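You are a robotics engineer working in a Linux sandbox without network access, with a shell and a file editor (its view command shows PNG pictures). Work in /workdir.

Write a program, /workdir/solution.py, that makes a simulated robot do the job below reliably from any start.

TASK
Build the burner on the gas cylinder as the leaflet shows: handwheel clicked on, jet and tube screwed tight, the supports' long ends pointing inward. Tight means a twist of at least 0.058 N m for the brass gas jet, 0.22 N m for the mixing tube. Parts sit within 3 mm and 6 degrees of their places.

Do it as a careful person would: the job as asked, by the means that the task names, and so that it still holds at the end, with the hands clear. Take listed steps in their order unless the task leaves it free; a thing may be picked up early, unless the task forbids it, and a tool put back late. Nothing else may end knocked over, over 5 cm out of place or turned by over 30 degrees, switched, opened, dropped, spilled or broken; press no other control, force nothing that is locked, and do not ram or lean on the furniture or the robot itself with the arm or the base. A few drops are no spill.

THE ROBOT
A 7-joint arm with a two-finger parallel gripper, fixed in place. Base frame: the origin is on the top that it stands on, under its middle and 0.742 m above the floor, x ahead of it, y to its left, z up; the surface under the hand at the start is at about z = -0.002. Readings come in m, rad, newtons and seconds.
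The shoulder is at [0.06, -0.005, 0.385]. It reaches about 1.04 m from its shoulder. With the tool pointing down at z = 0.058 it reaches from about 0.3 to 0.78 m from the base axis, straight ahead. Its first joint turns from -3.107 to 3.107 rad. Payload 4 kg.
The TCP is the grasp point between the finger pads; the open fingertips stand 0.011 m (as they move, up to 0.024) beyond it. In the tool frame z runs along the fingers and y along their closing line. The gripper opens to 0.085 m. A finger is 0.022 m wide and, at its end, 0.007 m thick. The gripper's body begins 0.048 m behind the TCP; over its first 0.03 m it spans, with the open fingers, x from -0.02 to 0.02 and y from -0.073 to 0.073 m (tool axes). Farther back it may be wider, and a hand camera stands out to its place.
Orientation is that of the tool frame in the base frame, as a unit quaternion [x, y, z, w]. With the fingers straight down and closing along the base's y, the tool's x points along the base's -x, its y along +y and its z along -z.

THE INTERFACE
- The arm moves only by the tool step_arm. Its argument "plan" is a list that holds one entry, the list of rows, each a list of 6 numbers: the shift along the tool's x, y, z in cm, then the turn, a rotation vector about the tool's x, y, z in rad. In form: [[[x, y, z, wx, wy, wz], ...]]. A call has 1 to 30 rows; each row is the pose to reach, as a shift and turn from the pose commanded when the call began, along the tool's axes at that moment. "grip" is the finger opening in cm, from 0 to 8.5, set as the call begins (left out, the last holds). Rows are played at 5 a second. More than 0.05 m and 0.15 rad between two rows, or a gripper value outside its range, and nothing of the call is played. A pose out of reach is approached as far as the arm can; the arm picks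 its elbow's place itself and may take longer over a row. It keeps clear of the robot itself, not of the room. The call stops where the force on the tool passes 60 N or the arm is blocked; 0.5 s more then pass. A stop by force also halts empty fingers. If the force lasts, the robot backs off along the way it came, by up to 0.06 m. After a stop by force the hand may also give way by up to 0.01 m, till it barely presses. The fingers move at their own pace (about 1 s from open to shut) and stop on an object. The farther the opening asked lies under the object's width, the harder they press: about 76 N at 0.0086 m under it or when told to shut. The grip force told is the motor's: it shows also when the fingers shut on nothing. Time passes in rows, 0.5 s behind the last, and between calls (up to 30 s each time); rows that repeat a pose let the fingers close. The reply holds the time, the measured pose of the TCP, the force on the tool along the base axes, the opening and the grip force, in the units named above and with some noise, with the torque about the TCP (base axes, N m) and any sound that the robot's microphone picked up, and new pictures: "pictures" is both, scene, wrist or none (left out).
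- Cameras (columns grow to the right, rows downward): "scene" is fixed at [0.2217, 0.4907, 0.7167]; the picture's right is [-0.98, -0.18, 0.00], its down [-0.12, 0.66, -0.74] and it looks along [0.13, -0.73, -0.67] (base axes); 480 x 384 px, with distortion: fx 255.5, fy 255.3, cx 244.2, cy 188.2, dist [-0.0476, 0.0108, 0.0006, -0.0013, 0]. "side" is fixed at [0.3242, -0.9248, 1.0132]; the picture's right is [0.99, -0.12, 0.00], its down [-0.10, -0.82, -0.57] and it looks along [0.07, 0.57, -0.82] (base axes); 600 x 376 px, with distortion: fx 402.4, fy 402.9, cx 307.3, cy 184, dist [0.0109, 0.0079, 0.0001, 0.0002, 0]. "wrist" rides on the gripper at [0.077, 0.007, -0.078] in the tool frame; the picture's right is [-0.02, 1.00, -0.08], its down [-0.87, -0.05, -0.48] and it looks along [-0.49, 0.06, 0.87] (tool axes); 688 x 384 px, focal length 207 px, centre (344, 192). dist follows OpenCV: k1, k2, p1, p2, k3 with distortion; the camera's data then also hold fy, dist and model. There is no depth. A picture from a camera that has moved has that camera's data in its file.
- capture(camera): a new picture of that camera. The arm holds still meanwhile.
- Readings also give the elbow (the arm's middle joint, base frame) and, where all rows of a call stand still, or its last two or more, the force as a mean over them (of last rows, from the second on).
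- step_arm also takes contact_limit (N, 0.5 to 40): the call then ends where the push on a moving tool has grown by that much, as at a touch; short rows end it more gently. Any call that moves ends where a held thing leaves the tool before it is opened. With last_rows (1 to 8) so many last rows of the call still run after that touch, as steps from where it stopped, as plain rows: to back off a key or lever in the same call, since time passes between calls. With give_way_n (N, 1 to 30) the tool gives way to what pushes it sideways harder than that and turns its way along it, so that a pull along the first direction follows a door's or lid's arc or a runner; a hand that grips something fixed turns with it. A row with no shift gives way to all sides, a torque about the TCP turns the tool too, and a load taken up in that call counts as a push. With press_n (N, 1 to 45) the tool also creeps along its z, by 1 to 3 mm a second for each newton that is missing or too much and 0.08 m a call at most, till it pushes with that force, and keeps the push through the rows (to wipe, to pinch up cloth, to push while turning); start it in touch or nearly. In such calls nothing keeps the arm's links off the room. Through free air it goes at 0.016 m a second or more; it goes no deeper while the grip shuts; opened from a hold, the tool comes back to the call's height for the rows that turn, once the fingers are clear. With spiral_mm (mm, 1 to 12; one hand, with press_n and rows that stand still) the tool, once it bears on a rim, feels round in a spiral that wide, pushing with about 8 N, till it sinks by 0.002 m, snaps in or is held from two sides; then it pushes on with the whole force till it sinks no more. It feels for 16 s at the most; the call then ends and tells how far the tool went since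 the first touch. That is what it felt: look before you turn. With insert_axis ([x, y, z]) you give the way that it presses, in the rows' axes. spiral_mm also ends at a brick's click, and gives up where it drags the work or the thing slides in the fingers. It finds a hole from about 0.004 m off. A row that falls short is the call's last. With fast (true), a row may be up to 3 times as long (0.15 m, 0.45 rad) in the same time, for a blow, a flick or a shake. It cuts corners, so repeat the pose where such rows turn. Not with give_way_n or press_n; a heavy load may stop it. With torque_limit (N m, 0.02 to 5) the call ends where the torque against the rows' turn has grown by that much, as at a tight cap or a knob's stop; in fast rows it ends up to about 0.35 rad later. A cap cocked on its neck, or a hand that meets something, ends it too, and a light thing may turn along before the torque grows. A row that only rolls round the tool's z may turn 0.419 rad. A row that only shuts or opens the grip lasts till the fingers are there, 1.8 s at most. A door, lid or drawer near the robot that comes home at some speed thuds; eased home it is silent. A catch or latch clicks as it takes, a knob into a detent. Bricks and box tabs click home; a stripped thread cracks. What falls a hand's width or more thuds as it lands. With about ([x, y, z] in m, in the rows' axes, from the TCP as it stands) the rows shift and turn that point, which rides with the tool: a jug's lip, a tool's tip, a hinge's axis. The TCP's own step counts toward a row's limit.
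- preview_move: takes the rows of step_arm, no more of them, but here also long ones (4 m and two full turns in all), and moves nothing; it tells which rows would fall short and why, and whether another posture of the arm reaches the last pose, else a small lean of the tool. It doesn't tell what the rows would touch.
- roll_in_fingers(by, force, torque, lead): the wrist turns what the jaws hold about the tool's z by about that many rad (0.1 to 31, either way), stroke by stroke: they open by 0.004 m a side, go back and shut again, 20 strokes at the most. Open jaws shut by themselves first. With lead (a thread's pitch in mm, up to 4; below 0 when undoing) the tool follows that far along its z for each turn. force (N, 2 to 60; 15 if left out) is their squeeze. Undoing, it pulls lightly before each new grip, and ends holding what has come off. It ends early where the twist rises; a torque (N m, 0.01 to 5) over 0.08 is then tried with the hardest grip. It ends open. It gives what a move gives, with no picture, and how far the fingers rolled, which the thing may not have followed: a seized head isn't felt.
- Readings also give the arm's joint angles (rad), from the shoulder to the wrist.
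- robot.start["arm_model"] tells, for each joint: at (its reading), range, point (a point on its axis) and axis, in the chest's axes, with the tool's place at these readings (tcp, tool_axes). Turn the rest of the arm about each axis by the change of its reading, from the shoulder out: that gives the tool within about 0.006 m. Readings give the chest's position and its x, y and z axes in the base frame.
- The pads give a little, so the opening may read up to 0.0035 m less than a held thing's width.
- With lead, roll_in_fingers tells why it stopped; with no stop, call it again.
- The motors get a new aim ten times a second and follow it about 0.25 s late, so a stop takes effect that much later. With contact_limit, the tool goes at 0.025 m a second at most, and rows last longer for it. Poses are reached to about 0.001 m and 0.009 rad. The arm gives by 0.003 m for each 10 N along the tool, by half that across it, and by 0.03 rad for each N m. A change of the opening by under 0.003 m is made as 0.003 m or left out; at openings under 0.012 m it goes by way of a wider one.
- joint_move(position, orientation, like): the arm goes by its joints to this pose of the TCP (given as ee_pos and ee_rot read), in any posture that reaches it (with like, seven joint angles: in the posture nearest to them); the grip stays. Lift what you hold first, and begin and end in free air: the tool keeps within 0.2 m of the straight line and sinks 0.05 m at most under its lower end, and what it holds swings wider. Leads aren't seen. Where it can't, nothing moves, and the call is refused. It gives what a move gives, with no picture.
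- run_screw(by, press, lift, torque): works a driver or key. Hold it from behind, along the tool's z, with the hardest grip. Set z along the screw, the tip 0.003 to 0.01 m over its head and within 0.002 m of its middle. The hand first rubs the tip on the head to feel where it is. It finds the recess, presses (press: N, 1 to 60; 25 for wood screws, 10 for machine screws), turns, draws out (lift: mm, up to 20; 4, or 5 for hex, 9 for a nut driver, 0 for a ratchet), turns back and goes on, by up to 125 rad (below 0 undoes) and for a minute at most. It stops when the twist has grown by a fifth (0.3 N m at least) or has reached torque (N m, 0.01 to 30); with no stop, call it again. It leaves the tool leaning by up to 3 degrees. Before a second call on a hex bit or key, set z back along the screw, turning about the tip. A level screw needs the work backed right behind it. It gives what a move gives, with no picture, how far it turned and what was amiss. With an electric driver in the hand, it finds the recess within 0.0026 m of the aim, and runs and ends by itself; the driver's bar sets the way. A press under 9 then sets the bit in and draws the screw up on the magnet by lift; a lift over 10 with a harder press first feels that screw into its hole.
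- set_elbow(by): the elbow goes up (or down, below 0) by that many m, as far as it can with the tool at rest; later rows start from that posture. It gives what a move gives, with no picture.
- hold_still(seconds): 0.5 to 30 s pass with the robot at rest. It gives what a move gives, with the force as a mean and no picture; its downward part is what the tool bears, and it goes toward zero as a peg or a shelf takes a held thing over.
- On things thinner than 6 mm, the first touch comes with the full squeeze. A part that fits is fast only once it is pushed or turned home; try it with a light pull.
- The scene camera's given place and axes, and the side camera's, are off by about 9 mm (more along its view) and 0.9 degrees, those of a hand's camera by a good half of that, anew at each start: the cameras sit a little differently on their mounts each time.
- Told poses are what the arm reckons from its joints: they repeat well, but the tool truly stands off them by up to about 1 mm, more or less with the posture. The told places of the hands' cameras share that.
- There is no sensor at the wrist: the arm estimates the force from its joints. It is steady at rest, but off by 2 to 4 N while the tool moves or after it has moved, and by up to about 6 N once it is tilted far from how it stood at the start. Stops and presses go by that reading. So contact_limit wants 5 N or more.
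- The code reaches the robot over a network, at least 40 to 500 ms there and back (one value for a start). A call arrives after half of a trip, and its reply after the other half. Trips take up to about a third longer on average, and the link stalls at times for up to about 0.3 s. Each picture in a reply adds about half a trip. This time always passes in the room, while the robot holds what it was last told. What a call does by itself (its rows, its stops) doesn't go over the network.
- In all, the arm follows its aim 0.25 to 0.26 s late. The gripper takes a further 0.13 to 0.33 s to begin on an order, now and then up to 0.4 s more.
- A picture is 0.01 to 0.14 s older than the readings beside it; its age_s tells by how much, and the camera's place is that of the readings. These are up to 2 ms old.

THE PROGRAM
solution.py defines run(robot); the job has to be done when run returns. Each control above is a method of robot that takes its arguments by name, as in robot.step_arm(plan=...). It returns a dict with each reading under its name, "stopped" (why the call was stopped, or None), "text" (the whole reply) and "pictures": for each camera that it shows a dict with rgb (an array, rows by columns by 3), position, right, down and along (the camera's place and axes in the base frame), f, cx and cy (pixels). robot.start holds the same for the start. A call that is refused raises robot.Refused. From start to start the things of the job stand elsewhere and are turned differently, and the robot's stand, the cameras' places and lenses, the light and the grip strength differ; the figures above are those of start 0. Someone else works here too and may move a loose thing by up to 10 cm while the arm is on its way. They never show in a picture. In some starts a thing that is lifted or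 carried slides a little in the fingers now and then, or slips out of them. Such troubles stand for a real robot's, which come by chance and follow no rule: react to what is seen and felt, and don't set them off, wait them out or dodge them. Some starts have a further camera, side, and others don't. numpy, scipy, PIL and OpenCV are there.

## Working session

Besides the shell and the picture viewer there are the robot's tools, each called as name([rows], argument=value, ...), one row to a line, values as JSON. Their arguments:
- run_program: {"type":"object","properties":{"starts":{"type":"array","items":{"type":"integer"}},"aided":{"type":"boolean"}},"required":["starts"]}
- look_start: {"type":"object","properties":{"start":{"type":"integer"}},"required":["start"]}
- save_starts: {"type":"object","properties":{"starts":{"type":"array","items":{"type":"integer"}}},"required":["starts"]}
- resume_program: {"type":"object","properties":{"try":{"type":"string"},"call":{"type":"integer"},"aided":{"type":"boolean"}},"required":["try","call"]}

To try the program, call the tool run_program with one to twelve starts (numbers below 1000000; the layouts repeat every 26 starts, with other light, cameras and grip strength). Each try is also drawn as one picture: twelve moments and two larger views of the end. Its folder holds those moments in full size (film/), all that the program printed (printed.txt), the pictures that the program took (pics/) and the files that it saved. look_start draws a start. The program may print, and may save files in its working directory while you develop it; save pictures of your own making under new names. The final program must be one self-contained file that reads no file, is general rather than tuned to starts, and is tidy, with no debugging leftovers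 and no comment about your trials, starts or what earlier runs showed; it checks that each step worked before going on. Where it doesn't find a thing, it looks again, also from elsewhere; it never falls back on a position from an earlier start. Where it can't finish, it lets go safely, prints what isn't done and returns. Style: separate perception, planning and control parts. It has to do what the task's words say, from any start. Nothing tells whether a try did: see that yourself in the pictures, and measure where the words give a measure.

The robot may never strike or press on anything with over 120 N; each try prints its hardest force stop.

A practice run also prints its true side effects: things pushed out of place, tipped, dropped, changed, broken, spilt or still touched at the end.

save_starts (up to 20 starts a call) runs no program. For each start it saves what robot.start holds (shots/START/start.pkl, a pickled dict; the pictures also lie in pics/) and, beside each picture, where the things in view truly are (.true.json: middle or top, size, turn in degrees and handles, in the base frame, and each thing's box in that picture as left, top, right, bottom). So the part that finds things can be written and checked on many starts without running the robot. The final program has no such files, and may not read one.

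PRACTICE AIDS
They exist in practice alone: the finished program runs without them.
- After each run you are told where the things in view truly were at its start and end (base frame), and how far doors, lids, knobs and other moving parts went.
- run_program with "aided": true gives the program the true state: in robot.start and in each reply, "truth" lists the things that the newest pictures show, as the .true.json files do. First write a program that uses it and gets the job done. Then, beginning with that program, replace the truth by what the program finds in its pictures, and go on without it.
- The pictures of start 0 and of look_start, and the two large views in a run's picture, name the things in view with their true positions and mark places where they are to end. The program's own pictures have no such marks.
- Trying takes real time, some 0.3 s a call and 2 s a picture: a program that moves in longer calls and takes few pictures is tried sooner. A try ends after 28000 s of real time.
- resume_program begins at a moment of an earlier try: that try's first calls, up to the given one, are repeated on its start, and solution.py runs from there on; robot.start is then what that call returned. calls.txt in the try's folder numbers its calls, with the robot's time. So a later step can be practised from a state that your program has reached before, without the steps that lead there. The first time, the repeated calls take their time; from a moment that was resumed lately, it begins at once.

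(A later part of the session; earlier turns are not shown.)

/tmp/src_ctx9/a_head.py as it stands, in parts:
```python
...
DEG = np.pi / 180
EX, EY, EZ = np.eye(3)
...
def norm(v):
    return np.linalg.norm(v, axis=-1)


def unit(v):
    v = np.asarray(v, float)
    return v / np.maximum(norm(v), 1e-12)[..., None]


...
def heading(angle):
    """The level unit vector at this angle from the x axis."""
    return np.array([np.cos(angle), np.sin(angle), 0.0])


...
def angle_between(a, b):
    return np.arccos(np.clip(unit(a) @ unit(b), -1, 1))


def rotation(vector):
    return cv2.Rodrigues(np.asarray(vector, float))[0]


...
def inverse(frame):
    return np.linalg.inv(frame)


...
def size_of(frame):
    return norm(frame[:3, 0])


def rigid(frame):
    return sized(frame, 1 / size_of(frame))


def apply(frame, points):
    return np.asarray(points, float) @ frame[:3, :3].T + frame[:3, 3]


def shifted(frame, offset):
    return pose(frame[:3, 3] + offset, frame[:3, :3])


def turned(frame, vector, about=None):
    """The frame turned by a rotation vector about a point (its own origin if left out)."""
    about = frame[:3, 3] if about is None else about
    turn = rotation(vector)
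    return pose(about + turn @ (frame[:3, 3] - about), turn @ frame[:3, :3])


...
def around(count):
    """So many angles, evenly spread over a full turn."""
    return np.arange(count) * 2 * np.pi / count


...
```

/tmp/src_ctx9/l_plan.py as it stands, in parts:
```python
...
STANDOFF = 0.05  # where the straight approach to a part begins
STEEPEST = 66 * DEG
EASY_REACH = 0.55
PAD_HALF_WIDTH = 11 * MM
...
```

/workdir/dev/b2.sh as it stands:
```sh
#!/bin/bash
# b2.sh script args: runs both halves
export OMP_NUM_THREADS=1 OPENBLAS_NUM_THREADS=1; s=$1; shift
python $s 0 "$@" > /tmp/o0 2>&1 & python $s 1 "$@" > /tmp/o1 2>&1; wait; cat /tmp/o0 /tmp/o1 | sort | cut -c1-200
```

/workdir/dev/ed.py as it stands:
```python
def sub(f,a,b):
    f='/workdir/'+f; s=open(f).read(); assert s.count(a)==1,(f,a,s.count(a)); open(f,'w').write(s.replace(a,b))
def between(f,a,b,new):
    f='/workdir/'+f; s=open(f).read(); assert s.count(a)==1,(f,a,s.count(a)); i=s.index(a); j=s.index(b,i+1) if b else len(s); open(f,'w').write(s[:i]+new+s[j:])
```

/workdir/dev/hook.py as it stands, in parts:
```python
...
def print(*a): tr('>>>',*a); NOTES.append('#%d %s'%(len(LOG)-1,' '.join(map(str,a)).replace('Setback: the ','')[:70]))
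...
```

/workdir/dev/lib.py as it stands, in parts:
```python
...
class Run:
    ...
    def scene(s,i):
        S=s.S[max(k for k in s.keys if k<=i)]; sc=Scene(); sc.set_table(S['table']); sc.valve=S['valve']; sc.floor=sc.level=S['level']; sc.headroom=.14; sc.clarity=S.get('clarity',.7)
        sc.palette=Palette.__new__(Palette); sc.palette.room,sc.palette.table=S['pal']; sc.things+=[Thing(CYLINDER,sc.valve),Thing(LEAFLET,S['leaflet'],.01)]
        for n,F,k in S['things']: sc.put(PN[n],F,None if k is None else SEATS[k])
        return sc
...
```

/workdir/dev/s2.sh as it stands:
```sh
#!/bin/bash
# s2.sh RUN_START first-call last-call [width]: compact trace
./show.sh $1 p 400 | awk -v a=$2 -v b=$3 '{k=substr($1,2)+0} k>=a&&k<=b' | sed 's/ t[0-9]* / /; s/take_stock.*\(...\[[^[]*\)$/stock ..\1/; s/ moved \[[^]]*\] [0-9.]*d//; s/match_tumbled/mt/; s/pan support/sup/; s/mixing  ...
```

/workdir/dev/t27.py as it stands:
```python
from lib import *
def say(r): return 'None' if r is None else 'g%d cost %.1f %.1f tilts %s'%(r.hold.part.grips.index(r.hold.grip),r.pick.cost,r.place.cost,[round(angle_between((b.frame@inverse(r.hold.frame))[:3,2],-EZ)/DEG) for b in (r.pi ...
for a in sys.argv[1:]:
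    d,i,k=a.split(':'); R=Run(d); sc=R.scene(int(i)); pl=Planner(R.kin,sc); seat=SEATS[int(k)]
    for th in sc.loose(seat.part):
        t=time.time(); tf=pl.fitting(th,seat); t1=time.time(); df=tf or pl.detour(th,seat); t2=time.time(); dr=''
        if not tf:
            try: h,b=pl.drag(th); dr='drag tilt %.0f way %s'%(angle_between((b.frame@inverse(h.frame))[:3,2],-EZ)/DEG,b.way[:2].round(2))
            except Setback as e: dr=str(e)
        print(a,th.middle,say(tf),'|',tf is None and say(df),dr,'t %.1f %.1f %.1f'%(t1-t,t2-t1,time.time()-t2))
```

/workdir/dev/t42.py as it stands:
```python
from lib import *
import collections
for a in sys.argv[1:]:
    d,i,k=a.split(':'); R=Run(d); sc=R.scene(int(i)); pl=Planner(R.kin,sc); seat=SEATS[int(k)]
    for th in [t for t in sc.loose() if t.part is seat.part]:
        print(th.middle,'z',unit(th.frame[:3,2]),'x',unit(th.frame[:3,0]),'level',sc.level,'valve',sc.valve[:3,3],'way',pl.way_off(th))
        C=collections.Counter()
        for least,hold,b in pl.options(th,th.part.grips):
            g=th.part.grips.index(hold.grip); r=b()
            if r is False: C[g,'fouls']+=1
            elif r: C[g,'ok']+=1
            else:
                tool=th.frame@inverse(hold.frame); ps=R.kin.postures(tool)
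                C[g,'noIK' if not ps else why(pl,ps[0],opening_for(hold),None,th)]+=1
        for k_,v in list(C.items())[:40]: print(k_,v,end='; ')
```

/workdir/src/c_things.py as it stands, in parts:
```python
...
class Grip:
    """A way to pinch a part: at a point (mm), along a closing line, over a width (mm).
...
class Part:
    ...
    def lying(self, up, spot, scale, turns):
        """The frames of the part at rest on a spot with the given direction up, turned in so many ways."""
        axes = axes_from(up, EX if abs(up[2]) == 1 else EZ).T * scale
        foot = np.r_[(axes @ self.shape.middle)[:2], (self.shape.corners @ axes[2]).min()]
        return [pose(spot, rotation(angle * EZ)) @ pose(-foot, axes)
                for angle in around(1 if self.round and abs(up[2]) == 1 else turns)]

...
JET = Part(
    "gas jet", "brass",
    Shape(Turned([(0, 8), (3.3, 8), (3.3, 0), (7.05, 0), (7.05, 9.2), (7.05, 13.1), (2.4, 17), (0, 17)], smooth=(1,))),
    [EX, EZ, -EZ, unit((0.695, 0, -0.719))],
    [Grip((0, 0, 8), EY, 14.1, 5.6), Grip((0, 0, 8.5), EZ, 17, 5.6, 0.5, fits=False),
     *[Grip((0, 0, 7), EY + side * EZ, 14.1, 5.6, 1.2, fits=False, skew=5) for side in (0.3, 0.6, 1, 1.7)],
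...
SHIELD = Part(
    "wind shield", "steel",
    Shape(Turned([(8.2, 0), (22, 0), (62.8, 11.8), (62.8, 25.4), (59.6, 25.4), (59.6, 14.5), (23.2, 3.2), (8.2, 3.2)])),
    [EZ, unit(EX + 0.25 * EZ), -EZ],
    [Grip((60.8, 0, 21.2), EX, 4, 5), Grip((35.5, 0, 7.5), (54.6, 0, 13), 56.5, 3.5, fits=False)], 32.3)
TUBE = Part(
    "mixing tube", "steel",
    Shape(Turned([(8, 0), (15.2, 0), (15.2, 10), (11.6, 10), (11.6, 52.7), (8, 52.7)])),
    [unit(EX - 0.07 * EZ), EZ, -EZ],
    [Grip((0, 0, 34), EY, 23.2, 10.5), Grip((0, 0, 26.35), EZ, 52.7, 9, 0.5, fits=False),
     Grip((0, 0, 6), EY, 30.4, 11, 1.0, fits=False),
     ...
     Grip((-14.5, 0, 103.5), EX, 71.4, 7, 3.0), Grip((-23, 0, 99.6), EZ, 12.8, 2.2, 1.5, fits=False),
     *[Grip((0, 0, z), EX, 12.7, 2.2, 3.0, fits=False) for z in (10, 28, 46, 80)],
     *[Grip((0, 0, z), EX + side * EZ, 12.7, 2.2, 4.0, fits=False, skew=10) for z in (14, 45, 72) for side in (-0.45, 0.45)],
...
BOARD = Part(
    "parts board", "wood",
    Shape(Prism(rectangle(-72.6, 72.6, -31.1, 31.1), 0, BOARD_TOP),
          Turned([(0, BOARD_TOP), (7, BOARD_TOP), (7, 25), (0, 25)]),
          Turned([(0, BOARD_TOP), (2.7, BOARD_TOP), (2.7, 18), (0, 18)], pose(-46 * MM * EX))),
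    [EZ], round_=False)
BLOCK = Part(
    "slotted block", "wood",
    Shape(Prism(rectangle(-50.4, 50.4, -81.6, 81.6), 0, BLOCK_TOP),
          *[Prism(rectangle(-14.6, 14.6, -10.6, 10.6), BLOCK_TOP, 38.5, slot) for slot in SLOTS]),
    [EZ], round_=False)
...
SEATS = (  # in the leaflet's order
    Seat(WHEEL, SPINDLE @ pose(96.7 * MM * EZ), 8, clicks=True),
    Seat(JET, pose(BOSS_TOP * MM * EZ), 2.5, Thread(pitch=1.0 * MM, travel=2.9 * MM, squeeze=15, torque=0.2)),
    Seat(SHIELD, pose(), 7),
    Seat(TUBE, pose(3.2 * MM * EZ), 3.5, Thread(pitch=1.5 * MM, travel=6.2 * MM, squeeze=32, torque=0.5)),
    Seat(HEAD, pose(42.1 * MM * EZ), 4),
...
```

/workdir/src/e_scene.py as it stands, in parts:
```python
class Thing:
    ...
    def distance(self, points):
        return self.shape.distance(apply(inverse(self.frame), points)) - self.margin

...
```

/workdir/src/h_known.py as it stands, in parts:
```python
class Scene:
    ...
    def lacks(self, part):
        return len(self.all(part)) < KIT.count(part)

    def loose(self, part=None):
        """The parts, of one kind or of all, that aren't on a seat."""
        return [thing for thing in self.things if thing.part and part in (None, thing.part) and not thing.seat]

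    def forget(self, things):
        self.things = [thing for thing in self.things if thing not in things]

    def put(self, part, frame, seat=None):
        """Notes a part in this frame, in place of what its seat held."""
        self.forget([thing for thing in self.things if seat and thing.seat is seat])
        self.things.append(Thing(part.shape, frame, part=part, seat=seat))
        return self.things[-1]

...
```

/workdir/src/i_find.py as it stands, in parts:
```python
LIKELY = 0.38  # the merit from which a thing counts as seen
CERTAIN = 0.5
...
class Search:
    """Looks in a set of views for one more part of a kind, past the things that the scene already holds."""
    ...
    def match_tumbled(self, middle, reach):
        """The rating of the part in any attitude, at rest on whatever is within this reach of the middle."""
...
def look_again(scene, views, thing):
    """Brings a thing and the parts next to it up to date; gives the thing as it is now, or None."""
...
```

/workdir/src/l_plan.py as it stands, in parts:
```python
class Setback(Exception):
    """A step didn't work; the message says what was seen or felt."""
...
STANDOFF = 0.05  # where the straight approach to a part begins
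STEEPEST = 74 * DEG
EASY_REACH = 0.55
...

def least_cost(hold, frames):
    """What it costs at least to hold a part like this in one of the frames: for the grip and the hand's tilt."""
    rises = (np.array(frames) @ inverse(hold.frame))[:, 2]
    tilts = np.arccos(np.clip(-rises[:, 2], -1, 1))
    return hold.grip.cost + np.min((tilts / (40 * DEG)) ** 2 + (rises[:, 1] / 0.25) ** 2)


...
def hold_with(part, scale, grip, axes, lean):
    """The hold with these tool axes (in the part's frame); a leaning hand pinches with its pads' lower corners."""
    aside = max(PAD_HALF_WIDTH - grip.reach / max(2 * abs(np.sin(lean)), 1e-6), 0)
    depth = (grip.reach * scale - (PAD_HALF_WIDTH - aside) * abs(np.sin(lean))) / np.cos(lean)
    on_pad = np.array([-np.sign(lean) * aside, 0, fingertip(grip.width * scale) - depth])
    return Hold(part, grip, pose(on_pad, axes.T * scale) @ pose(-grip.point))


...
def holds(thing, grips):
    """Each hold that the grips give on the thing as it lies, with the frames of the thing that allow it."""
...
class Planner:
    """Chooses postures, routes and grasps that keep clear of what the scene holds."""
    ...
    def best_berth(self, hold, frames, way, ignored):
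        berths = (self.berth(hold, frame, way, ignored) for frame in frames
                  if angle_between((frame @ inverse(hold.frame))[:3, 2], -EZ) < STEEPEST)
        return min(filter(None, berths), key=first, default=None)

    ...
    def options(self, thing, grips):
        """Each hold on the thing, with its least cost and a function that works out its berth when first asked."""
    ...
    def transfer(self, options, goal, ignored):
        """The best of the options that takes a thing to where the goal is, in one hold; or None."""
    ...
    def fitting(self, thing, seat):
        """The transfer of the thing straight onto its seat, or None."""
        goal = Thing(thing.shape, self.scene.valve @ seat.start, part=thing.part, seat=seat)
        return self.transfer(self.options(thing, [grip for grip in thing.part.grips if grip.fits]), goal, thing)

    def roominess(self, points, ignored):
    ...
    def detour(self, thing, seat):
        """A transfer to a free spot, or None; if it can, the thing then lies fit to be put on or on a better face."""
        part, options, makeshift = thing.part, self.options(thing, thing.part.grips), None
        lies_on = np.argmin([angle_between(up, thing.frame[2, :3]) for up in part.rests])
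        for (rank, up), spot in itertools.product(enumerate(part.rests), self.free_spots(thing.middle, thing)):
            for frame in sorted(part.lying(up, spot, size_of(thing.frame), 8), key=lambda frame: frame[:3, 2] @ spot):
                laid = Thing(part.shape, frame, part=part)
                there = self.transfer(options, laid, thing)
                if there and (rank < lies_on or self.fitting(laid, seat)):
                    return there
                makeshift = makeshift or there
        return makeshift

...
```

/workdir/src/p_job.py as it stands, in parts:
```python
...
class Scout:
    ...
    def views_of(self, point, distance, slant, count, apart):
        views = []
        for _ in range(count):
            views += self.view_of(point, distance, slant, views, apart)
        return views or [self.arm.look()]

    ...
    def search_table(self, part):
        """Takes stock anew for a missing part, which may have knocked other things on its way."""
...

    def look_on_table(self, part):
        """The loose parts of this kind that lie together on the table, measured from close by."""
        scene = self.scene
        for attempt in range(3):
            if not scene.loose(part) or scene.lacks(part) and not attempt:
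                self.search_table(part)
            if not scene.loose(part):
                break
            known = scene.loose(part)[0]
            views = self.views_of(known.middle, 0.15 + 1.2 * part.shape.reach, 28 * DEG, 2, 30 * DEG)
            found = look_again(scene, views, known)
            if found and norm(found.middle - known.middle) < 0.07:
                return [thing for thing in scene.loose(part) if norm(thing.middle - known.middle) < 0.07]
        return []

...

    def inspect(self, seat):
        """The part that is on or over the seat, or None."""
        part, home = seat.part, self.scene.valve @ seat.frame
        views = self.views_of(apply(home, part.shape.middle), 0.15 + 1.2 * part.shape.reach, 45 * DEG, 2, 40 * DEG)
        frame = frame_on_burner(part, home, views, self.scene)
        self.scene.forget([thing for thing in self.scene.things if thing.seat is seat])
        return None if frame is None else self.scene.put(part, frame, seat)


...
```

View /workdir/dev/v.png

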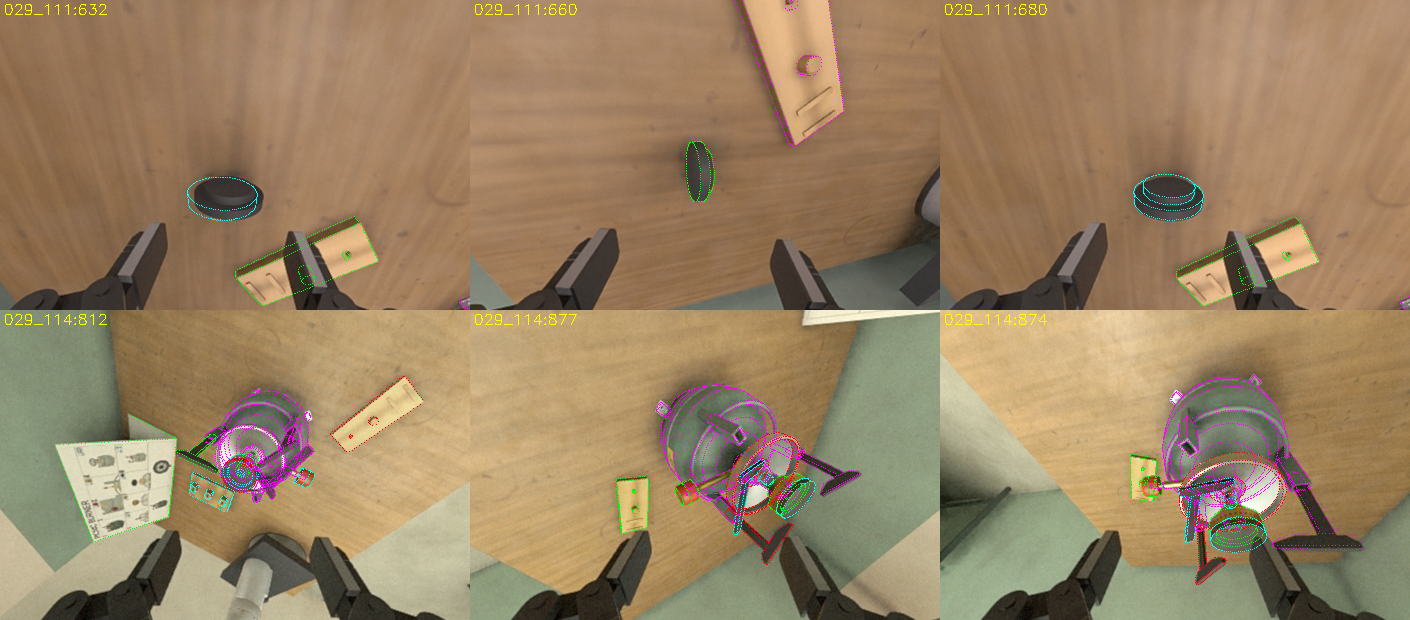

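```bash
cd /workdir/dev && python - <<'E'
from ed import *
between('src/l_plan.py','def holds(thing, grips):','class Planner','''def holds(thing, grips):
    """Each hold that the grips give on the thing as it lies, with the frames of the thing that allow it.

    The pads are set for the hand's lean as the thing lies, or for its lean once the thing is upright.
    """

    def lean_of(rises):
        feasible = -rises[2] > np.cos(STEEPEST) and abs(rises[1]) < 0.55
        return {round(np.arctan2(rises[0], -rises[2]) / (3 * DEG)) * 3 * DEG} if feasible else set()

    spins = [(frame, unit(frame[2, :3])) for frame in thing.part.spins(thing.frame)]
    for grip, side, angle in itertools.product(grips, (1, -1), around(40)):
        line = side * grip.line
        approach = rotation(angle * line) @ unit(np.cross(line, EY if line[0] else EX))
        axes = np.column_stack([np.cross(line, approach), line, approach])
        by_lean = collections.defaultdict(list)
        for frame, up in spins:
            for lean in lean_of(up @ axes) and lean_of(up @ axes) | lean_of(axes[2]):
                by_lean[lean].append(frame)
        for lean, frames in by_lean.items():
            yield hold_with(thing.part, size_of(thing.frame), grip, axes, lean), frames


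''')
E
cat > t77.py <<'E'
from lib import *
# chains of re-laying from each face: t77.py half parts...
rng=np.random.default_rng(int(sys.argv[1]))
def say(r): return 'g%d %d/%d'%(r.hold.part.grips.index(r.hold.grip),*[round(angle_between((b.frame@inverse(r.hold.frame))[:3,2],-EZ)/DEG) for b in (r.pick,r.place)])
for d in ['029_111','029_112','029_113','029_114','029_115','028_110'][int(sys.argv[1])::2]:
    R=Run(d)
    for P in [globals()[p] for p in sys.argv[2:]]:
        seat=[s for s in SEATS if s.part is P][0]; line=''
        for rk,up in list(enumerate(P.rests))[1:]:
            sc=R.scene(R.keys[0]); pl=Planner(R.kin,sc); s=size_of(sc.valve)
            for st in SEATS[:SEATS.index(seat)]: sc.forget(sc.loose(st.part)[:1]); sc.put(st.part,sc.valve@st.frame,st)
            sc.forget(sc.loose(P)[:1])
            while True:
                spot=sc.valve[:3,3]+rng.normal(0,.2,3); spot[2]=sc.level; fr=P.lying(up,spot,s,72); fr=fr[rng.integers(len(fr))]
                if sc.distance(apply(fr,np.vstack([P.shape.corners,P.shape.filling]))).min()>0.02 and norm(spot)<.85: break
            out=[]; t0=time.time()
            for n in range(4):
                th=sc.put(P,fr); tf=pl.fitting(th,seat)
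                if tf: out.append('ON '+say(tf)); break
                tf=pl.detour(th,seat)
                if not tf: out.append('NONE'); break
                fr=shifted(turned(tf.place.frame,rng.normal(0,.05)*EZ),rng.normal(0,1,3)*(.003,.003,.0004)); k=np.argmin([angle_between(u,fr[2,:3]) for u in P.rests]); out.append(say(tf)+'>%d'%k); sc.forget([th])
                if P is SHIELD and k==1: fr=P.lying(EZ,np.r_[fr[:2,3],sc.level],s,1)[0]
            line+=' | %d: %s %.0fs'%(rk,', '.join(out),time.time()-t0)
        print(P.name.split()[-1],d[4:],line,flush=True)
E
./b2.sh t77.py CAP HEAD WHEEL; python t42.py 029_114:812:8 029_114:877:8 | cut -c1-900
```

```text
cap 110  | 1: g0 9/9>1, ON g0 45/45 37s | 2: g0 54/36>0, ON g0 18/72 32s
cap 111  | 1: g0 18/18>1, ON g0 36/54 32s | 2: g0 45/45>0, g0 9/9>0, ON g0 64/27 59s
cap 112  | 1: ON g0 39/54 10s | 2: g0 63/27>0, ON g0 36/54 14s
cap 113  | 1: ON g0 54/36 9s | 2: g0 63/31>0, g0 0/0>1, ON g0 47/45 84s
cap 114  | 1: ON g0 45/45 2s | 2: g0 54/36>0, ON g0 45/45 35s
cap 115  | 1: ON g0 45/45 10s | 2: g0 63/27>1, ON g0 31/63 17s
handwheel 110  | 1: ON g0 54/36 5s | 2: g0 36/54>0, ON g0 0/0 10s
handwheel 111  | 1: ON g0 63/27 6s | 2: g0 9/9>2, g0 36/54>0, ON g0 0/0 64s
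handwheel 112  | 1: ON g0 54/46 5s | 2: g0 27/63>1, ON g0 18/18 16s
handwheel 113  | 1: NONE 3s | 2: g0 36/54>1, ON g0 0/0 22s
handwheel 114  | 1: g0 27/63>0, ON g0 0/0 10s | 2: g0 36/54>0, ON g0 0/0 17s
handwheel 115  | 1: ON g0 54/36 3s | 2: g0 36/54>1, ON g0 0/0 13s
head 110  | 1: ON g0 45/45 3s | 2: g1 45/45>1, ON g1 23/72 34s | 3: ON g0 24/27 3s
head 111  | 1: ON g0 45/45 10s | 2: g1 54/36>1, ON g0 18/72 24s | 3: ON g0 24/27 1s
head 112  | 1: ON g0 31/63 19s | 2: g1 63/27>0, ON g0 45/45 16s | 3: ON g0 24/27 1s
head 113  | 1: ON g0 45/45 1s | 2: g1 63/27>0, ON g0 18/72 32s | 3: ON g0 15/36 7s
head 114  | 1: ON g0 45/45 6s | 2: g1 45/47>0, ON g0 45/45 24s | 3: ON g0 33/18 10s
head 115  | 1: ON g0 23/72 7s | 2: g1 45/45>1, ON g0 27/63 8s | 3: ON g0 24/27 2s
[ 0.248 -0.404  0.199] z [ 0.081  0.996 -0.041] x [-0.852  0.09   0.516] level -0.001799018638527855 valve [ 0.294 -0.373  0.176] way [0.   0.   0.05]
(1, 'fouls') 10; (1, 'noIK') 6; (1, '-4.6 hand[ 20.  -6. -63.] pan support') 1; (1, '-5.0 hand[ 11.  -6. -63.] pan support') 1; (1, '-5.7 hand[-14. -40. -43.] burner head') 1; (1, '-6.5 hand[-20. -20. -48.] burner cap') 1; (1, '-9.6 hand[-20. -20. -48.] burner cap') 1; (1, '-9.0 hand[  1. -26. -51.] burner cap') 1; (1, '-8.5 hand[-11. -20. -52.] burner cap') 1; (1, '-9.6 hand[ 14. -20. -54.] burner cap') 1; (1, '-7.7 hand[ 14. -40. -56.] burner cap') 1; (1, '-10.1 hand[ 11. -20. -52.] burner cap') 1; (1, '-7.8 hand[ 11. -20. -52.] burner cap') 1; (1, '-9.2 hand[ 20. -20. -48.] burner cap') 1; (1, '-9.5 hand[ 20. -20. -48.] burner cap') 1; (1, '-6.8 hand[ 20. -20. -48.] burner cap') 1; (1, '-9.5 hand[-20.  20. -48.] burner cap') 1; (1, '-6.8 hand[-20.  20. -48.] burner cap') 1; (1, '-7.8 hand[-11.  20. -52.] burner cap') 1; (1, '-9.2 hand[-20.  20. -48.] burner cap') 1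; (1, '-7.7 hand[-14
(1, 'fouls') 10; (1, 'noIK') 4; (1, '-5.9 hand[ 20.   4. -75.] pan support') 1; (1, '-6.0 hand[-18. -29. -26.] burner head') 1; (1, '-6.9 hand[-19. -23. -38.] burner cap') 1; (1, '-9.8 hand[-19. -23. -38.] burner cap') 1; (1, '-8.3 hand[-19. -11. -38.] burner cap') 1; (1, '-7.6 hand[ -8. -11. -38.] burner cap') 1; (1, '-6.7 hand[  8. -11. -38.] burner cap') 1; (1, '-8.2 hand[ 19. -23. -38.] burner cap') 1; (1, '-9.7 hand[ 20. -20. -48.] burner cap') 1; (1, '-6.3 hand[  8. -11. -38.] burner cap') 1; (1, '-7.4 hand[ 19. -11. -38.] burner cap') 1; (1, '-8.6 hand[ 19. -23. -38.] burner cap') 1; (1, '-6.2 hand[ 14. -40. -43.] burner head') 1; (1, '-6.4 hand[ 20. -20. -48.] burner cap') 1; (1, '-5.5 hand[ 14. -18. -31.] burner head') 1; (1, '-6.4 hand[-20.  20. -48.] burner cap') 1; (1, '-5.5 hand[-14.  18. -31.] burner head') 1; (1, '-8.6 hand[-19.  23. -38.] burner cap') 1; (1, '-6.2 hand[-1
```

```bash
cd /workdir/dev && python - <<'E'
from ed import *
sub('src/l_plan.py','STEEPEST = 74','STEEPEST = 66')
between('src/l_plan.py','''        feasible = -rises[2]''','''    spins = [(frame''','''        lean = round(np.arctan2(rises[0], -rises[2]) / (3 * DEG)) * 3 * DEG
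        return {lean} if -rises[2] > np.cos(STEEPEST) else set()

''')
sub('src/l_plan.py','np.argmin([angle_between(up, thing.frame[2, :3]) for up in part.rests])','np.argmin([abs(up[2] - rigid(thing.frame)[2, 2]) for up in part.rests])')
sub('src/c_things.py','''     *[Grip((0, 0, z), EX, 12.7, 2.2, 3.0''','''     *[Grip((x, 0, z), EY, 5.9, 7, 4.0, fits=False) for x, z in ((12, 100), (-40, 102), (0, 8))],
     Grip((13, 0, 99.6), EZ, 12.8, 2.2, 3.0, fits=False),
     *[Grip((0, 0, z), EX, 12.7, 2.2, 3.0''')
E
(python t27.py 029_114:812:8 028_109:841:4 > /tmp/o0 & python t27.py 029_114:877:8 029_114:1091:8; wait; cat /tmp/o0)
```

```text
029_114:877:8 [ 0.263 -0.4    0.199] None | g8 cost 4.7 5.3 tilts [33, 54] the hand can't get at the pan support t 1.1 6.3 38.1
029_114:1091:8 [ 0.263 -0.399  0.198] None | g8 cost 4.3 7.3 tilts [24, 50] the hand can't get at the pan support t 1.0 7.9 39.6
029_114:812:8 [ 0.248 -0.404  0.199] None | g8 cost 4.0 3.6 tilts [31, 0] drag tilt 0 way [-0.08  0.03] t 1.3 1.1 0.2
028_109:841:4 [0.084 0.157 0.008] None | None the hand can't get at the burner head t 2.8 3.0 10.6
```

```bash
cd /workdir/dev && python - <<'E'
from ed import *
sub('src/l_plan.py','STEEPEST = 66 * DEG\n','STEEPEST = 74 * DEG  # the most that the hand tilts\nSTEEPEST_AT_SEAT = 66 * DEG\n')
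sub('src/l_plan.py','''def least_cost(hold, frames):''','''def tilt_of(hold, frame):
    return angle_between((frame @ inverse(hold.frame))[:3, 2], -EZ)


def least_cost(hold, frames):''')
sub('src/l_plan.py','''for frame in frames
                  if angle_between((frame @ inverse(hold.frame))[:3, 2], -EZ) < STEEPEST)''','''for frame in frames if tilt_of(hold, frame) < STEEPEST)''')
sub('src/l_plan.py','''        return self.transfer(self.options(thing, [grip for grip in thing.part.grips if grip.fits]), goal, thing)
''','''        best = self.transfer(self.options(thing, [grip for grip in thing.part.grips if grip.fits]), goal, thing)
        return best if best and tilt_of(best.hold, best.place.frame) < STEEPEST_AT_SEAT else None
''')
between('src/p_job.py','    def look_on_table(self, part):','    def inspect(self, seat):','''    def search_things(self, part):
        """The part, if it has fallen on or against another thing; or None."""
        scene = self.scene
        shoulder = [0.07 * heading(angle) - 0.03 * EZ for angle in around(5)]
        sites = [(thing.middle, 0.09) for kind in (SHIELD, BLOCK, BOARD) for thing in scene.loose(kind)]
        sites += [(apply(scene.valve, 0.085 * EZ), 0.09)] + [(point, 0.05) for point in apply(scene.valve, shoulder)]
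        best = ({JET: 0.45, TUBE: 0.34}.get(part, LIKELY), None)  # bits of the valve resemble a jet; the tube mirrors
        for point, reach in sites:
            views = self.views_of(point, 0.2 + part.shape.reach, 35 * DEG, 3, 25 * DEG)
            best = max(best, Search(scene, views, part, past_things=False).match_tumbled(point, reach), key=first)
            if best[0] > CERTAIN:
                break
        scene.things += filter(None, best[1:])
        return best[1]

    def locate(self, part):
        """The loose parts of this kind that lie together, measured from close by."""
        scene = self.scene
        for attempt in range(3):
            if not scene.loose(part) or scene.lacks(part) and not attempt:
                self.search_table(part)
                if scene.lacks(part) and (perched := self.search_things(part)):
                    return [perched]
            if not scene.loose(part):
                break
            known = scene.loose(part)[0]
            views = self.views_of(known.middle, 0.15 + 1.2 * part.shape.reach, 28 * DEG, 2, 30 * DEG)
            found = look_again(scene, views, known)
            if found and norm(found.middle - known.middle) < 0.07:
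                return [thing for thing in scene.loose(part) if norm(thing.middle - known.middle) < 0.07]
        else:
            scene.forget([found])
            if perched := self.search_things(part):
                return [perched]
        raise Setback(f"the {part.name} wasn't found")

''')
E
python t27.py 028_109:841:4; ./s2.sh 029_111 307 460 130 | grep -v "mt tube r0.0[59]"; ./s2.sh 029_113 149 230 130; ./s2.sh 029_113 430 480 130| grep -v " fs "
```

```text
028_109:841:4 [0.084 0.157 0.008] None | g1 cost 5.1 4.2 tilts [72, 72] the hand can't get at the burner head t 4.2 5.2 12.3
#307 >>> INJ the tube dropped at r 0.18 z 0.10.
#336 stock ..hea[0.39 -0.31]
#392 >>> tube wasn't found.
#426 stock ..tub[0.53 -0.4]
#431 la tube ag 0.46 at [0.527 -0.401 0.005] err [0.2 -0.1 0.] 0.2d
#431 pick tube grip 1 1.1 1.2 [10, 7]
#434 fs ag 0.46 [0.3 -0. -0.1] 0.0d err [0.5 -0.1 -0.1] 0.2d
#449 mt tube r0.02 z0.01 merit 0.29/0.65 at [0.555 0.032 0.021] err [5.8 -5.1 15.7] 96.5d
#449 la tube ag 0.45 at [0.549 0.037 0.005] err [-0.2 -0.4 0.] 0.6d
#449 pick tube grip 0 2.0 2.3 [40, 54]
#454 fs ag 0.50 [0.1 0.6 0.] 0.0d err [-0.2 0.2 0.] 0.6d
#149 >>> INJ the shield dropped at r 0.03 z 0.29.
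#155 fob shield NONE err [195.9 -78.6 184.4] 180.0d
#179 stock ..tub[0.24 0.29]
#188 la shield ag 0.60 at [0.182 -0.044 0.008] err [0.6 -1. -1.1] 0.0d
#188 detour None
#196 stopped in row 6: TOUCH [1.6, -0.5, 3.6]
#200 drag tilt 36 way [0.028 0.028 0.]
#201 stock ..cap[0.11 0.27]
#202 la shield 1 views ag 0.68 at [0.209 -0.013 0.009] err [0.4 0.5 -0.1] 0.0d
#202 pick shield grip 1 3.4 2.1 [55, 50]
#203 >>> there is no clear way for the arm.
#205 stopped in row 3: TOUCH [0.5, 0.6, 0.8]
#216 la shield ag 0.68 at [0.211 -0.014 0.008] err [1.6 0.4 -0.9] 0.0d
#216 pick shield grip 1 4.0 1.3 [64, 41]
#219 fs ag 0.62 [-0.4 0.2 -0.2] 0.0d err [1.2 0.6 -1.] 0.0d
#430 joint_move heard: thud | the held thing left the tool [0.4, -0.2, -1.5]
#430 >>> head isn't in the fingers.
#456 stock ..hea[0.52 0.]
#461 la head ag 0.67 at [0.515 0.005 0.009] err [0.9 -0.2 -1.1] 0.0d
#461 pick head grip 1 3.8 1.2 [63, 27]
#474 joint_move heard: thud | the held thing left the tool [2.1, 0.6, -0.5]
#474 >>> head isn't in the fingers.
```

```bash
cd /workdir; ls; wc -l src/*.py; cat dev/build.sh
```

```text
__pycache__
dev
pics
runs
shots
solution.py
src
start0
   142 src/a_head.py
   169 src/b_solids.py
   209 src/c_things.py
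   291 src/d_views.py
   191 src/e_scene.py
    66 src/h_known.py
   280 src/i_find.py
    80 src/k_kin.py
   333 src/l_plan.py
   206 src/m_arm.py
   323 src/p_job.py
  2290 total
#!/bin/bash
# build.sh [extra.py ...]: no argument = final program
cd /workdir
if [ $# -eq 0 ]; then cat src/*.py > solution.py; else
( cat src/*.py; echo; sed -n '/^NAMES=/,/return Thing(sh/p' dev/lib.py; for f in "$@"; do cat dev/$f; done; cat dev/hook.py ) > solution.py; fi
python -m py_compile solution.py && wc -l solution.py
```

```bash
cd /workdir; cat src/p_job.py
```

```text
# ======================================================================================
# The job
# ======================================================================================

ATTEMPTS = 8
EASILY_KNOCKED = (CAP, SUPPORT)  # these are checked once more at the end
TROUBLES = (Setback, ValueError, IndexError, cv2.error)  # a fit that breaks down counts as a setback, too


class Scout:
    """Takes the camera round the table and keeps the scene up to date."""

    def __init__(self, arm, planner, scene):
        self.arm, self.planner, self.scene = arm, planner, scene
        self.rounds = 0

    def travel(self, goal, gap=None):
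        """Goes to a posture by a clear route, with the fingers at this opening if one is given."""
        if gap is not None:
            self.arm.open(gap)
        try:
            for joints in self.planner.route(self.arm.joints, goal, self.arm.gap, self.arm.hold):
                self.arm.swing(joints)
        except Bump:
            self.scene.set_table(inset(self.scene.table, 0.03))
            raise

    def view_of(self, point, distance, slant, earlier=(), apart=0.0):
        """A list with one new view of the point, from farther off if need be, or none if the arm can't get one."""
        for extra in (0, 0.06, 0.14):
            lookouts = self.planner.lookouts(self.arm.joints, self.arm.camera, point, distance + extra, slant, earlier, apart)
            for joints in lookouts[:3]:
                with contextlib.suppress(Setback):
                    self.travel(joints)
                    self.arm.open(WIDE_OPEN)
                    return [self.arm.look()]
        return []

    def views_of(self, point, distance, slant, count, apart):
        views = []
        for _ in range(count):
            views += self.view_of(point, distance, slant, views, apart)
        return views or [self.arm.look()]

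    def panorama(self):
        """Four views from where the hand is, a quarter turn apart."""
        self.arm.open(WIDE_OPEN)
        start, views = self.arm.joints, []
        for wrist in np.array([135, 45, -45, -135]) * np.copysign(DEG, start[6]):
            self.arm.swing(np.r_[start[:6], wrist])
            views.append(self.arm.look())
        return views

    def overview(self, middle):
        """Views of the table from high up, all round a point, and each time from other places."""
        self.rounds += 1
        phase = azimuth(middle) + (5 + 25 * self.rounds) * DEG
        spots = [np.r_[middle[:2], self.scene.level] + 0.3 * heading(phase + angle) for angle in around(6)]
        views = [view for spot in spots for view in self.view_of(spot, 0.48, 18 * DEG)]
        return views or [self.arm.look()]

    def comb(self):
        """Views that between them show all of the table within reach, also behind the tall things."""
        self.rounds += 1
        scene, views = self.scene, []
        spots = np.r_[scene.valve[:2, 3], scene.level + 0.01] + lattice(*[(way, 1.0, 0.07) for way in (EX, EY)])
        spots = spots[(scene.distance(spots) > 0.015) & (norm(spots) < REACH - 0.15)]
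        spots = spots[np.argsort(norm(spots - scene.valve[:3, 3] - 0.3 * heading(2.4 * self.rounds)))]
        while len(spots) and len(views) < 14:
            done = norm(spots - spots[0]) < 0.12
            for view in self.view_of(spots[0], 0.44, 15 * DEG):
                views.append(view)
                done |= view.shows(view.project(spots)) & (norm(spots - view.eye) < 0.58) & ~scene.hides(spots, view.eye)
            spots = spots[~done]
        return views or [self.arm.look()]

    def sight_valve(self, views):
        """The valve's frame, or None; the views from round it that bear it out are added to the others."""
        rough = find_cylinder(views, self.scene.palette, self.scene.table)
        if rough is None:
            return None
        views += self.overview(rough[:3, 3])
        return measure_valve(self.arm.camera, views, rough)

    def survey(self):
        """Finds the table, the cylinder, the leaflet and the kit, and measures the camera's mount on the way."""
        scene, camera = self.scene, self.arm.camera
        views = self.panorama()
        calibrate_on_pads(camera, views[:2])
        scene.palette = Palette(views)
        scene.set_table(find_table(views, scene.palette))
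        valve = self.seek("cylinder", views, self.arm.pose, lambda: self.sight_valve(views))
        cylinder = Thing(CYLINDER, valve)
        scene.things.append(cylinder)
        leaflet = self.seek("leaflet", views, valve, lambda: find_leaflet(views, scene.palette, scene.table, scene.things))
        scene.leaflet = Thing(LEAFLET, leaflet, margin=0.01)
        scene.things.append(scene.leaflet)
        scene.floor = 0.15
        close = self.views_of(valve[:3, 3], 0.2, 40 * DEG, 5, 35 * DEG)
        cylinder.frame = scene.valve = calibrate(camera, views + close, valve)
        scene.clarity = agreement(VALVE, scene.valve, close)
        scene.level = apply(scene.valve, -FLANGE_HEIGHT * MM * EZ)[2]
        take_stock(scene, views)
        if len(scene.loose()) < len(KIT):
            take_stock(scene, views + self.comb())
        scene.floor, scene.headroom = scene.level, 0.14

    def seek(self, name, views, middle, find):
        """What the finder gives; as long as that is nothing, views from round the middle are added."""
        for _ in range(3):
            found = find()
            if found is not None:
                return found
            views += self.overview(middle[:3, 3])
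        raise Setback(f"the {name} wasn't found")

    def search_table(self, part):
        """Takes stock anew for a missing part, which may have knocked other things on its way."""
        scene = self.scene
        blocks = scene.all(BLOCK) if part is SUPPORT else []
        views = [view for block in blocks for view in self.views_of(block.middle, 0.25, 35 * DEG, 2, 30 * DEG)]
        views += self.comb()
        scene.leaflet.frame = find_leaflet_again(scene.leaflet.frame, views, scene.palette)
        take_stock(scene, views)

    def search_things(self, part):
        """The part, if it has fallen on or against another thing; or None."""
        scene = self.scene
        shoulder = [0.07 * heading(angle) - 0.03 * EZ for angle in around(5)]
        sites = [(thing.middle, 0.09) for kind in (SHIELD, BLOCK, BOARD) for thing in scene.loose(kind)]
        sites += [(apply(scene.valve, 0.085 * EZ), 0.09)] + [(point, 0.05) for point in apply(scene.valve, shoulder)]
        best = ({JET: 0.45, TUBE: 0.34}.get(part, LIKELY), None)  # bits of the valve resemble a jet; the tube mirrors
        for point, reach in sites:
            views = self.views_of(point, 0.2 + part.shape.reach, 35 * DEG, 3, 25 * DEG)
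            best = max(best, Search(scene, views, part, past_things=False).match_tumbled(point, reach), key=first)
            if best[0] > CERTAIN:
                break
        scene.things += filter(None, best[1:])
        return best[1]

    def locate(self, part):
        """The loose parts of this kind that lie together, measured from close by."""
        scene = self.scene
        for attempt in range(3):
            if not scene.loose(part) or scene.lacks(part) and not attempt:
                self.search_table(part)
                if scene.lacks(part) and (perched := self.search_things(part)):
                    return [perched]
            if not scene.loose(part):
                break
            known = scene.loose(part)[0]
            views = self.views_of(known.middle, 0.15 + 1.2 * part.shape.reach, 28 * DEG, 2, 30 * DEG)
            found = look_again(scene, views, known)
            if found and norm(found.middle - known.middle) < 0.07:
                return [thing for thing in scene.loose(part) if norm(thing.middle - known.middle) < 0.07]
        else:
            scene.forget([found])
            if perched := self.search_things(part):
                return [perched]
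        raise Setback(f"the {part.name} wasn't found")

    def inspect(self, seat):
        """The part that is on or over the seat, or None."""
        part, home = seat.part, self.scene.valve @ seat.frame
        views = self.views_of(apply(home, part.shape.middle), 0.15 + 1.2 * part.shape.reach, 45 * DEG, 2, 40 * DEG)
        frame = frame_on_burner(part, home, views, self.scene)
        self.scene.forget([thing for thing in self.scene.things if thing.seat is seat])
        return None if frame is None else self.scene.put(part, frame, seat)


def sits_at(thing, frame, rise=0.0):
    """Whether the thing is in this frame, or up to so much short of it."""
    x, y, z = apply(inverse(frame), thing.middle) - thing.shape.middle
    axes = (2,) if thing.part.round else (0, 2)
    play = (3.5 if thing.part is SUPPORT else 2.8) * MM  # a support leans a little in its socket
    return (np.hypot(x, y) < play and -2.5 * MM < z < rise + 2 * MM
            and all(angle_between(thing.frame[:3, k], frame[:3, k]) < 6 * DEG for k in axes))


class Builder:
    """Puts the parts on the burner one by one, and checks each before it goes on."""

    def __init__(self, robot):
        kinematics = Kinematics(robot.start)
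        self.scene = Scene()
        self.planner = Planner(kinematics, self.scene)
        self.arm = Arm(robot, kinematics)
        self.scout = Scout(self.arm, self.planner, self.scene)
        self.rest_posture = self.arm.joints
        self.approached = set()  # the seats to which a part has been brought
        self.done = set()

    def pick(self, thing, transfer):
        self.scout.travel(transfer.pick.free, opening_for(transfer.hold))
        frame = final_sighting(thing.part, transfer.pick.frame, self.arm.look())
        if frame is None:
            raise Setback(f"the {thing.part.name} isn't where it was")
        self.arm.grasp(transfer.hold, frame, transfer.pick.way)
        self.scene.forget([thing])

    def lay_down(self, berth):
        self.scout.travel(berth.loaded)
        self.scene.put(self.arm.hold.part, berth.frame)
        self.arm.lay(berth.frame)

    def lay_anew(self, thing, seat):
        """Lays the thing on a free spot; where the fingers can't get round it, draws it out of its corner."""
        if transfer := self.planner.detour(thing, seat):
            self.pick(thing, transfer)
            return self.lay_down(transfer.place)
        hold, berth = self.planner.drag(thing)
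        self.scout.travel(berth.free, opening_for(hold))
        self.arm.drag(berth.frame @ inverse(hold.frame), berth.way)
        self.scene.forget([thing])

    def fetch(self, seat, misplaced):
        """Takes the seat's part in a hold fit for putting it on, laying it anew if need be; gives the berth."""
        for _ in range(4):
            things = [misplaced] if misplaced else self.scout.locate(seat.part)
            direct = [(transfer.cost, thing, transfer) for thing in things
                      if (transfer := self.planner.fitting(thing, seat))]
            if direct:
                _, thing, transfer = min(direct, key=first)
                self.pick(thing, transfer)
                return transfer.place
            self.lay_anew(things[0], seat)
            misplaced = None
        raise Setback(f"no hold was found on the {seat.part.name}")

    def put_on(self, seat, berth):
        try:
            self.scout.travel(berth.loaded)
        finally:
            if norm((self.arm.pose - berth.frame)[:2, 3]) < 0.12:
                self.approached.add(seat)
        hold = self.arm.hold
        for _ in range(2):
            self.arm.hold = hold._replace(frame=frame_in_hand(hold.part, hold.frame, self.arm.look()))
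            if self.arm.insert(berth.frame, seat):
                self.scene.put(seat.part, berth.frame, seat)
                return self.arm.let_go()
            self.arm.move(shifted(berth.frame @ inverse(self.arm.hold.frame), berth.way), speed=0.04)
        raise Setback(f"the {seat.part.name} didn't go home")

    def tighten(self, seat):
        thing = self.scene.put(seat.part, self.scene.valve @ seat.start, seat)
        hold, berth = self.planner.screwing(thing)
        self.scout.travel(berth.free, opening_for(hold))
        self.arm.screw(hold, berth.frame, seat.thread)

    def install(self, seat):
        """One attempt at a step of the leaflet; if a part was left or lost at the seat, it first looks there."""
        home = self.scene.valve @ seat.frame
        elsewhere = [thing for thing in self.scene.all(seat.part) if thing.seat is not seat]
        may_be_there = seat in self.approached and len(elsewhere) < KIT.count(seat.part)
        thing = self.scout.inspect(seat) if may_be_there else None
        if seat.clicks or not (thing and sits_at(thing, home, seat.thread.travel if seat.thread else 0)):
            self.put_on(seat, self.fetch(seat, thing))
        if seat.thread:
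            self.tighten(seat)
        if not self.in_place(seat):
            raise Setback(f"the {seat.part.name} doesn't sit in its place")

    def in_place(self, seat):
        thing = self.scout.inspect(seat)
        return thing and sits_at(thing, self.scene.valve @ seat.frame)

    def empty_hand(self):
        """Lays down what the hand holds: on a free spot if it can, or else straight below."""
        for berth in self.planner.resting_places(self.arm.hold, self.arm.pose):
            with contextlib.suppress(Setback):
                self.lay_down(berth)
            if not self.arm.hold:
                return
        frame = self.arm.pose @ self.arm.hold.frame
        self.arm.lay(shifted(frame, (self.scene.level - frame[2, 3]) * EZ))

    def recover(self):
        """Gets the hand empty and free."""
        with contextlib.suppress(*TROUBLES):
            self.arm.rest(1.5)
            if self.arm.hold:
                self.empty_hand()
        with contextlib.suppress(*TROUBLES):
            if self.planner.room(self.arm.joints, self.arm.gap).min() < 0.01:
                self.arm.back_away()

    def do_step(self, seat):
        self.done.discard(seat)
        for attempt in range(ATTEMPTS):
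            self.planner.variety = 0.5 * attempt
            try:
                self.install(seat)
                return self.done.add(seat)
            except TROUBLES as trouble:
                print(f"Setback: {trouble}.")
                self.recover()
        raise Setback(f"the {seat.part.name} couldn't be put on")

    def build(self):
        self.scout.survey()
        for seat in SEATS:
            self.do_step(seat)
        for seat in SEATS:
            if seat.part in EASILY_KNOCKED and not self.in_place(seat):
                self.do_step(seat)

    def withdraw(self):
        with contextlib.suppress(*TROUBLES):
            self.scout.travel(self.rest_posture)


def run(robot):
    builder = Builder(robot)
    try:
        builder.build()
        print("The burner is built.")
    except TROUBLES as trouble:
        missing = [seat.part.name for seat in SEATS if seat not in builder.done]
        print(f"Stopped: {trouble}. Not done: {', '.join(missing) or 'the last check'}.")
    builder.withdraw()
```

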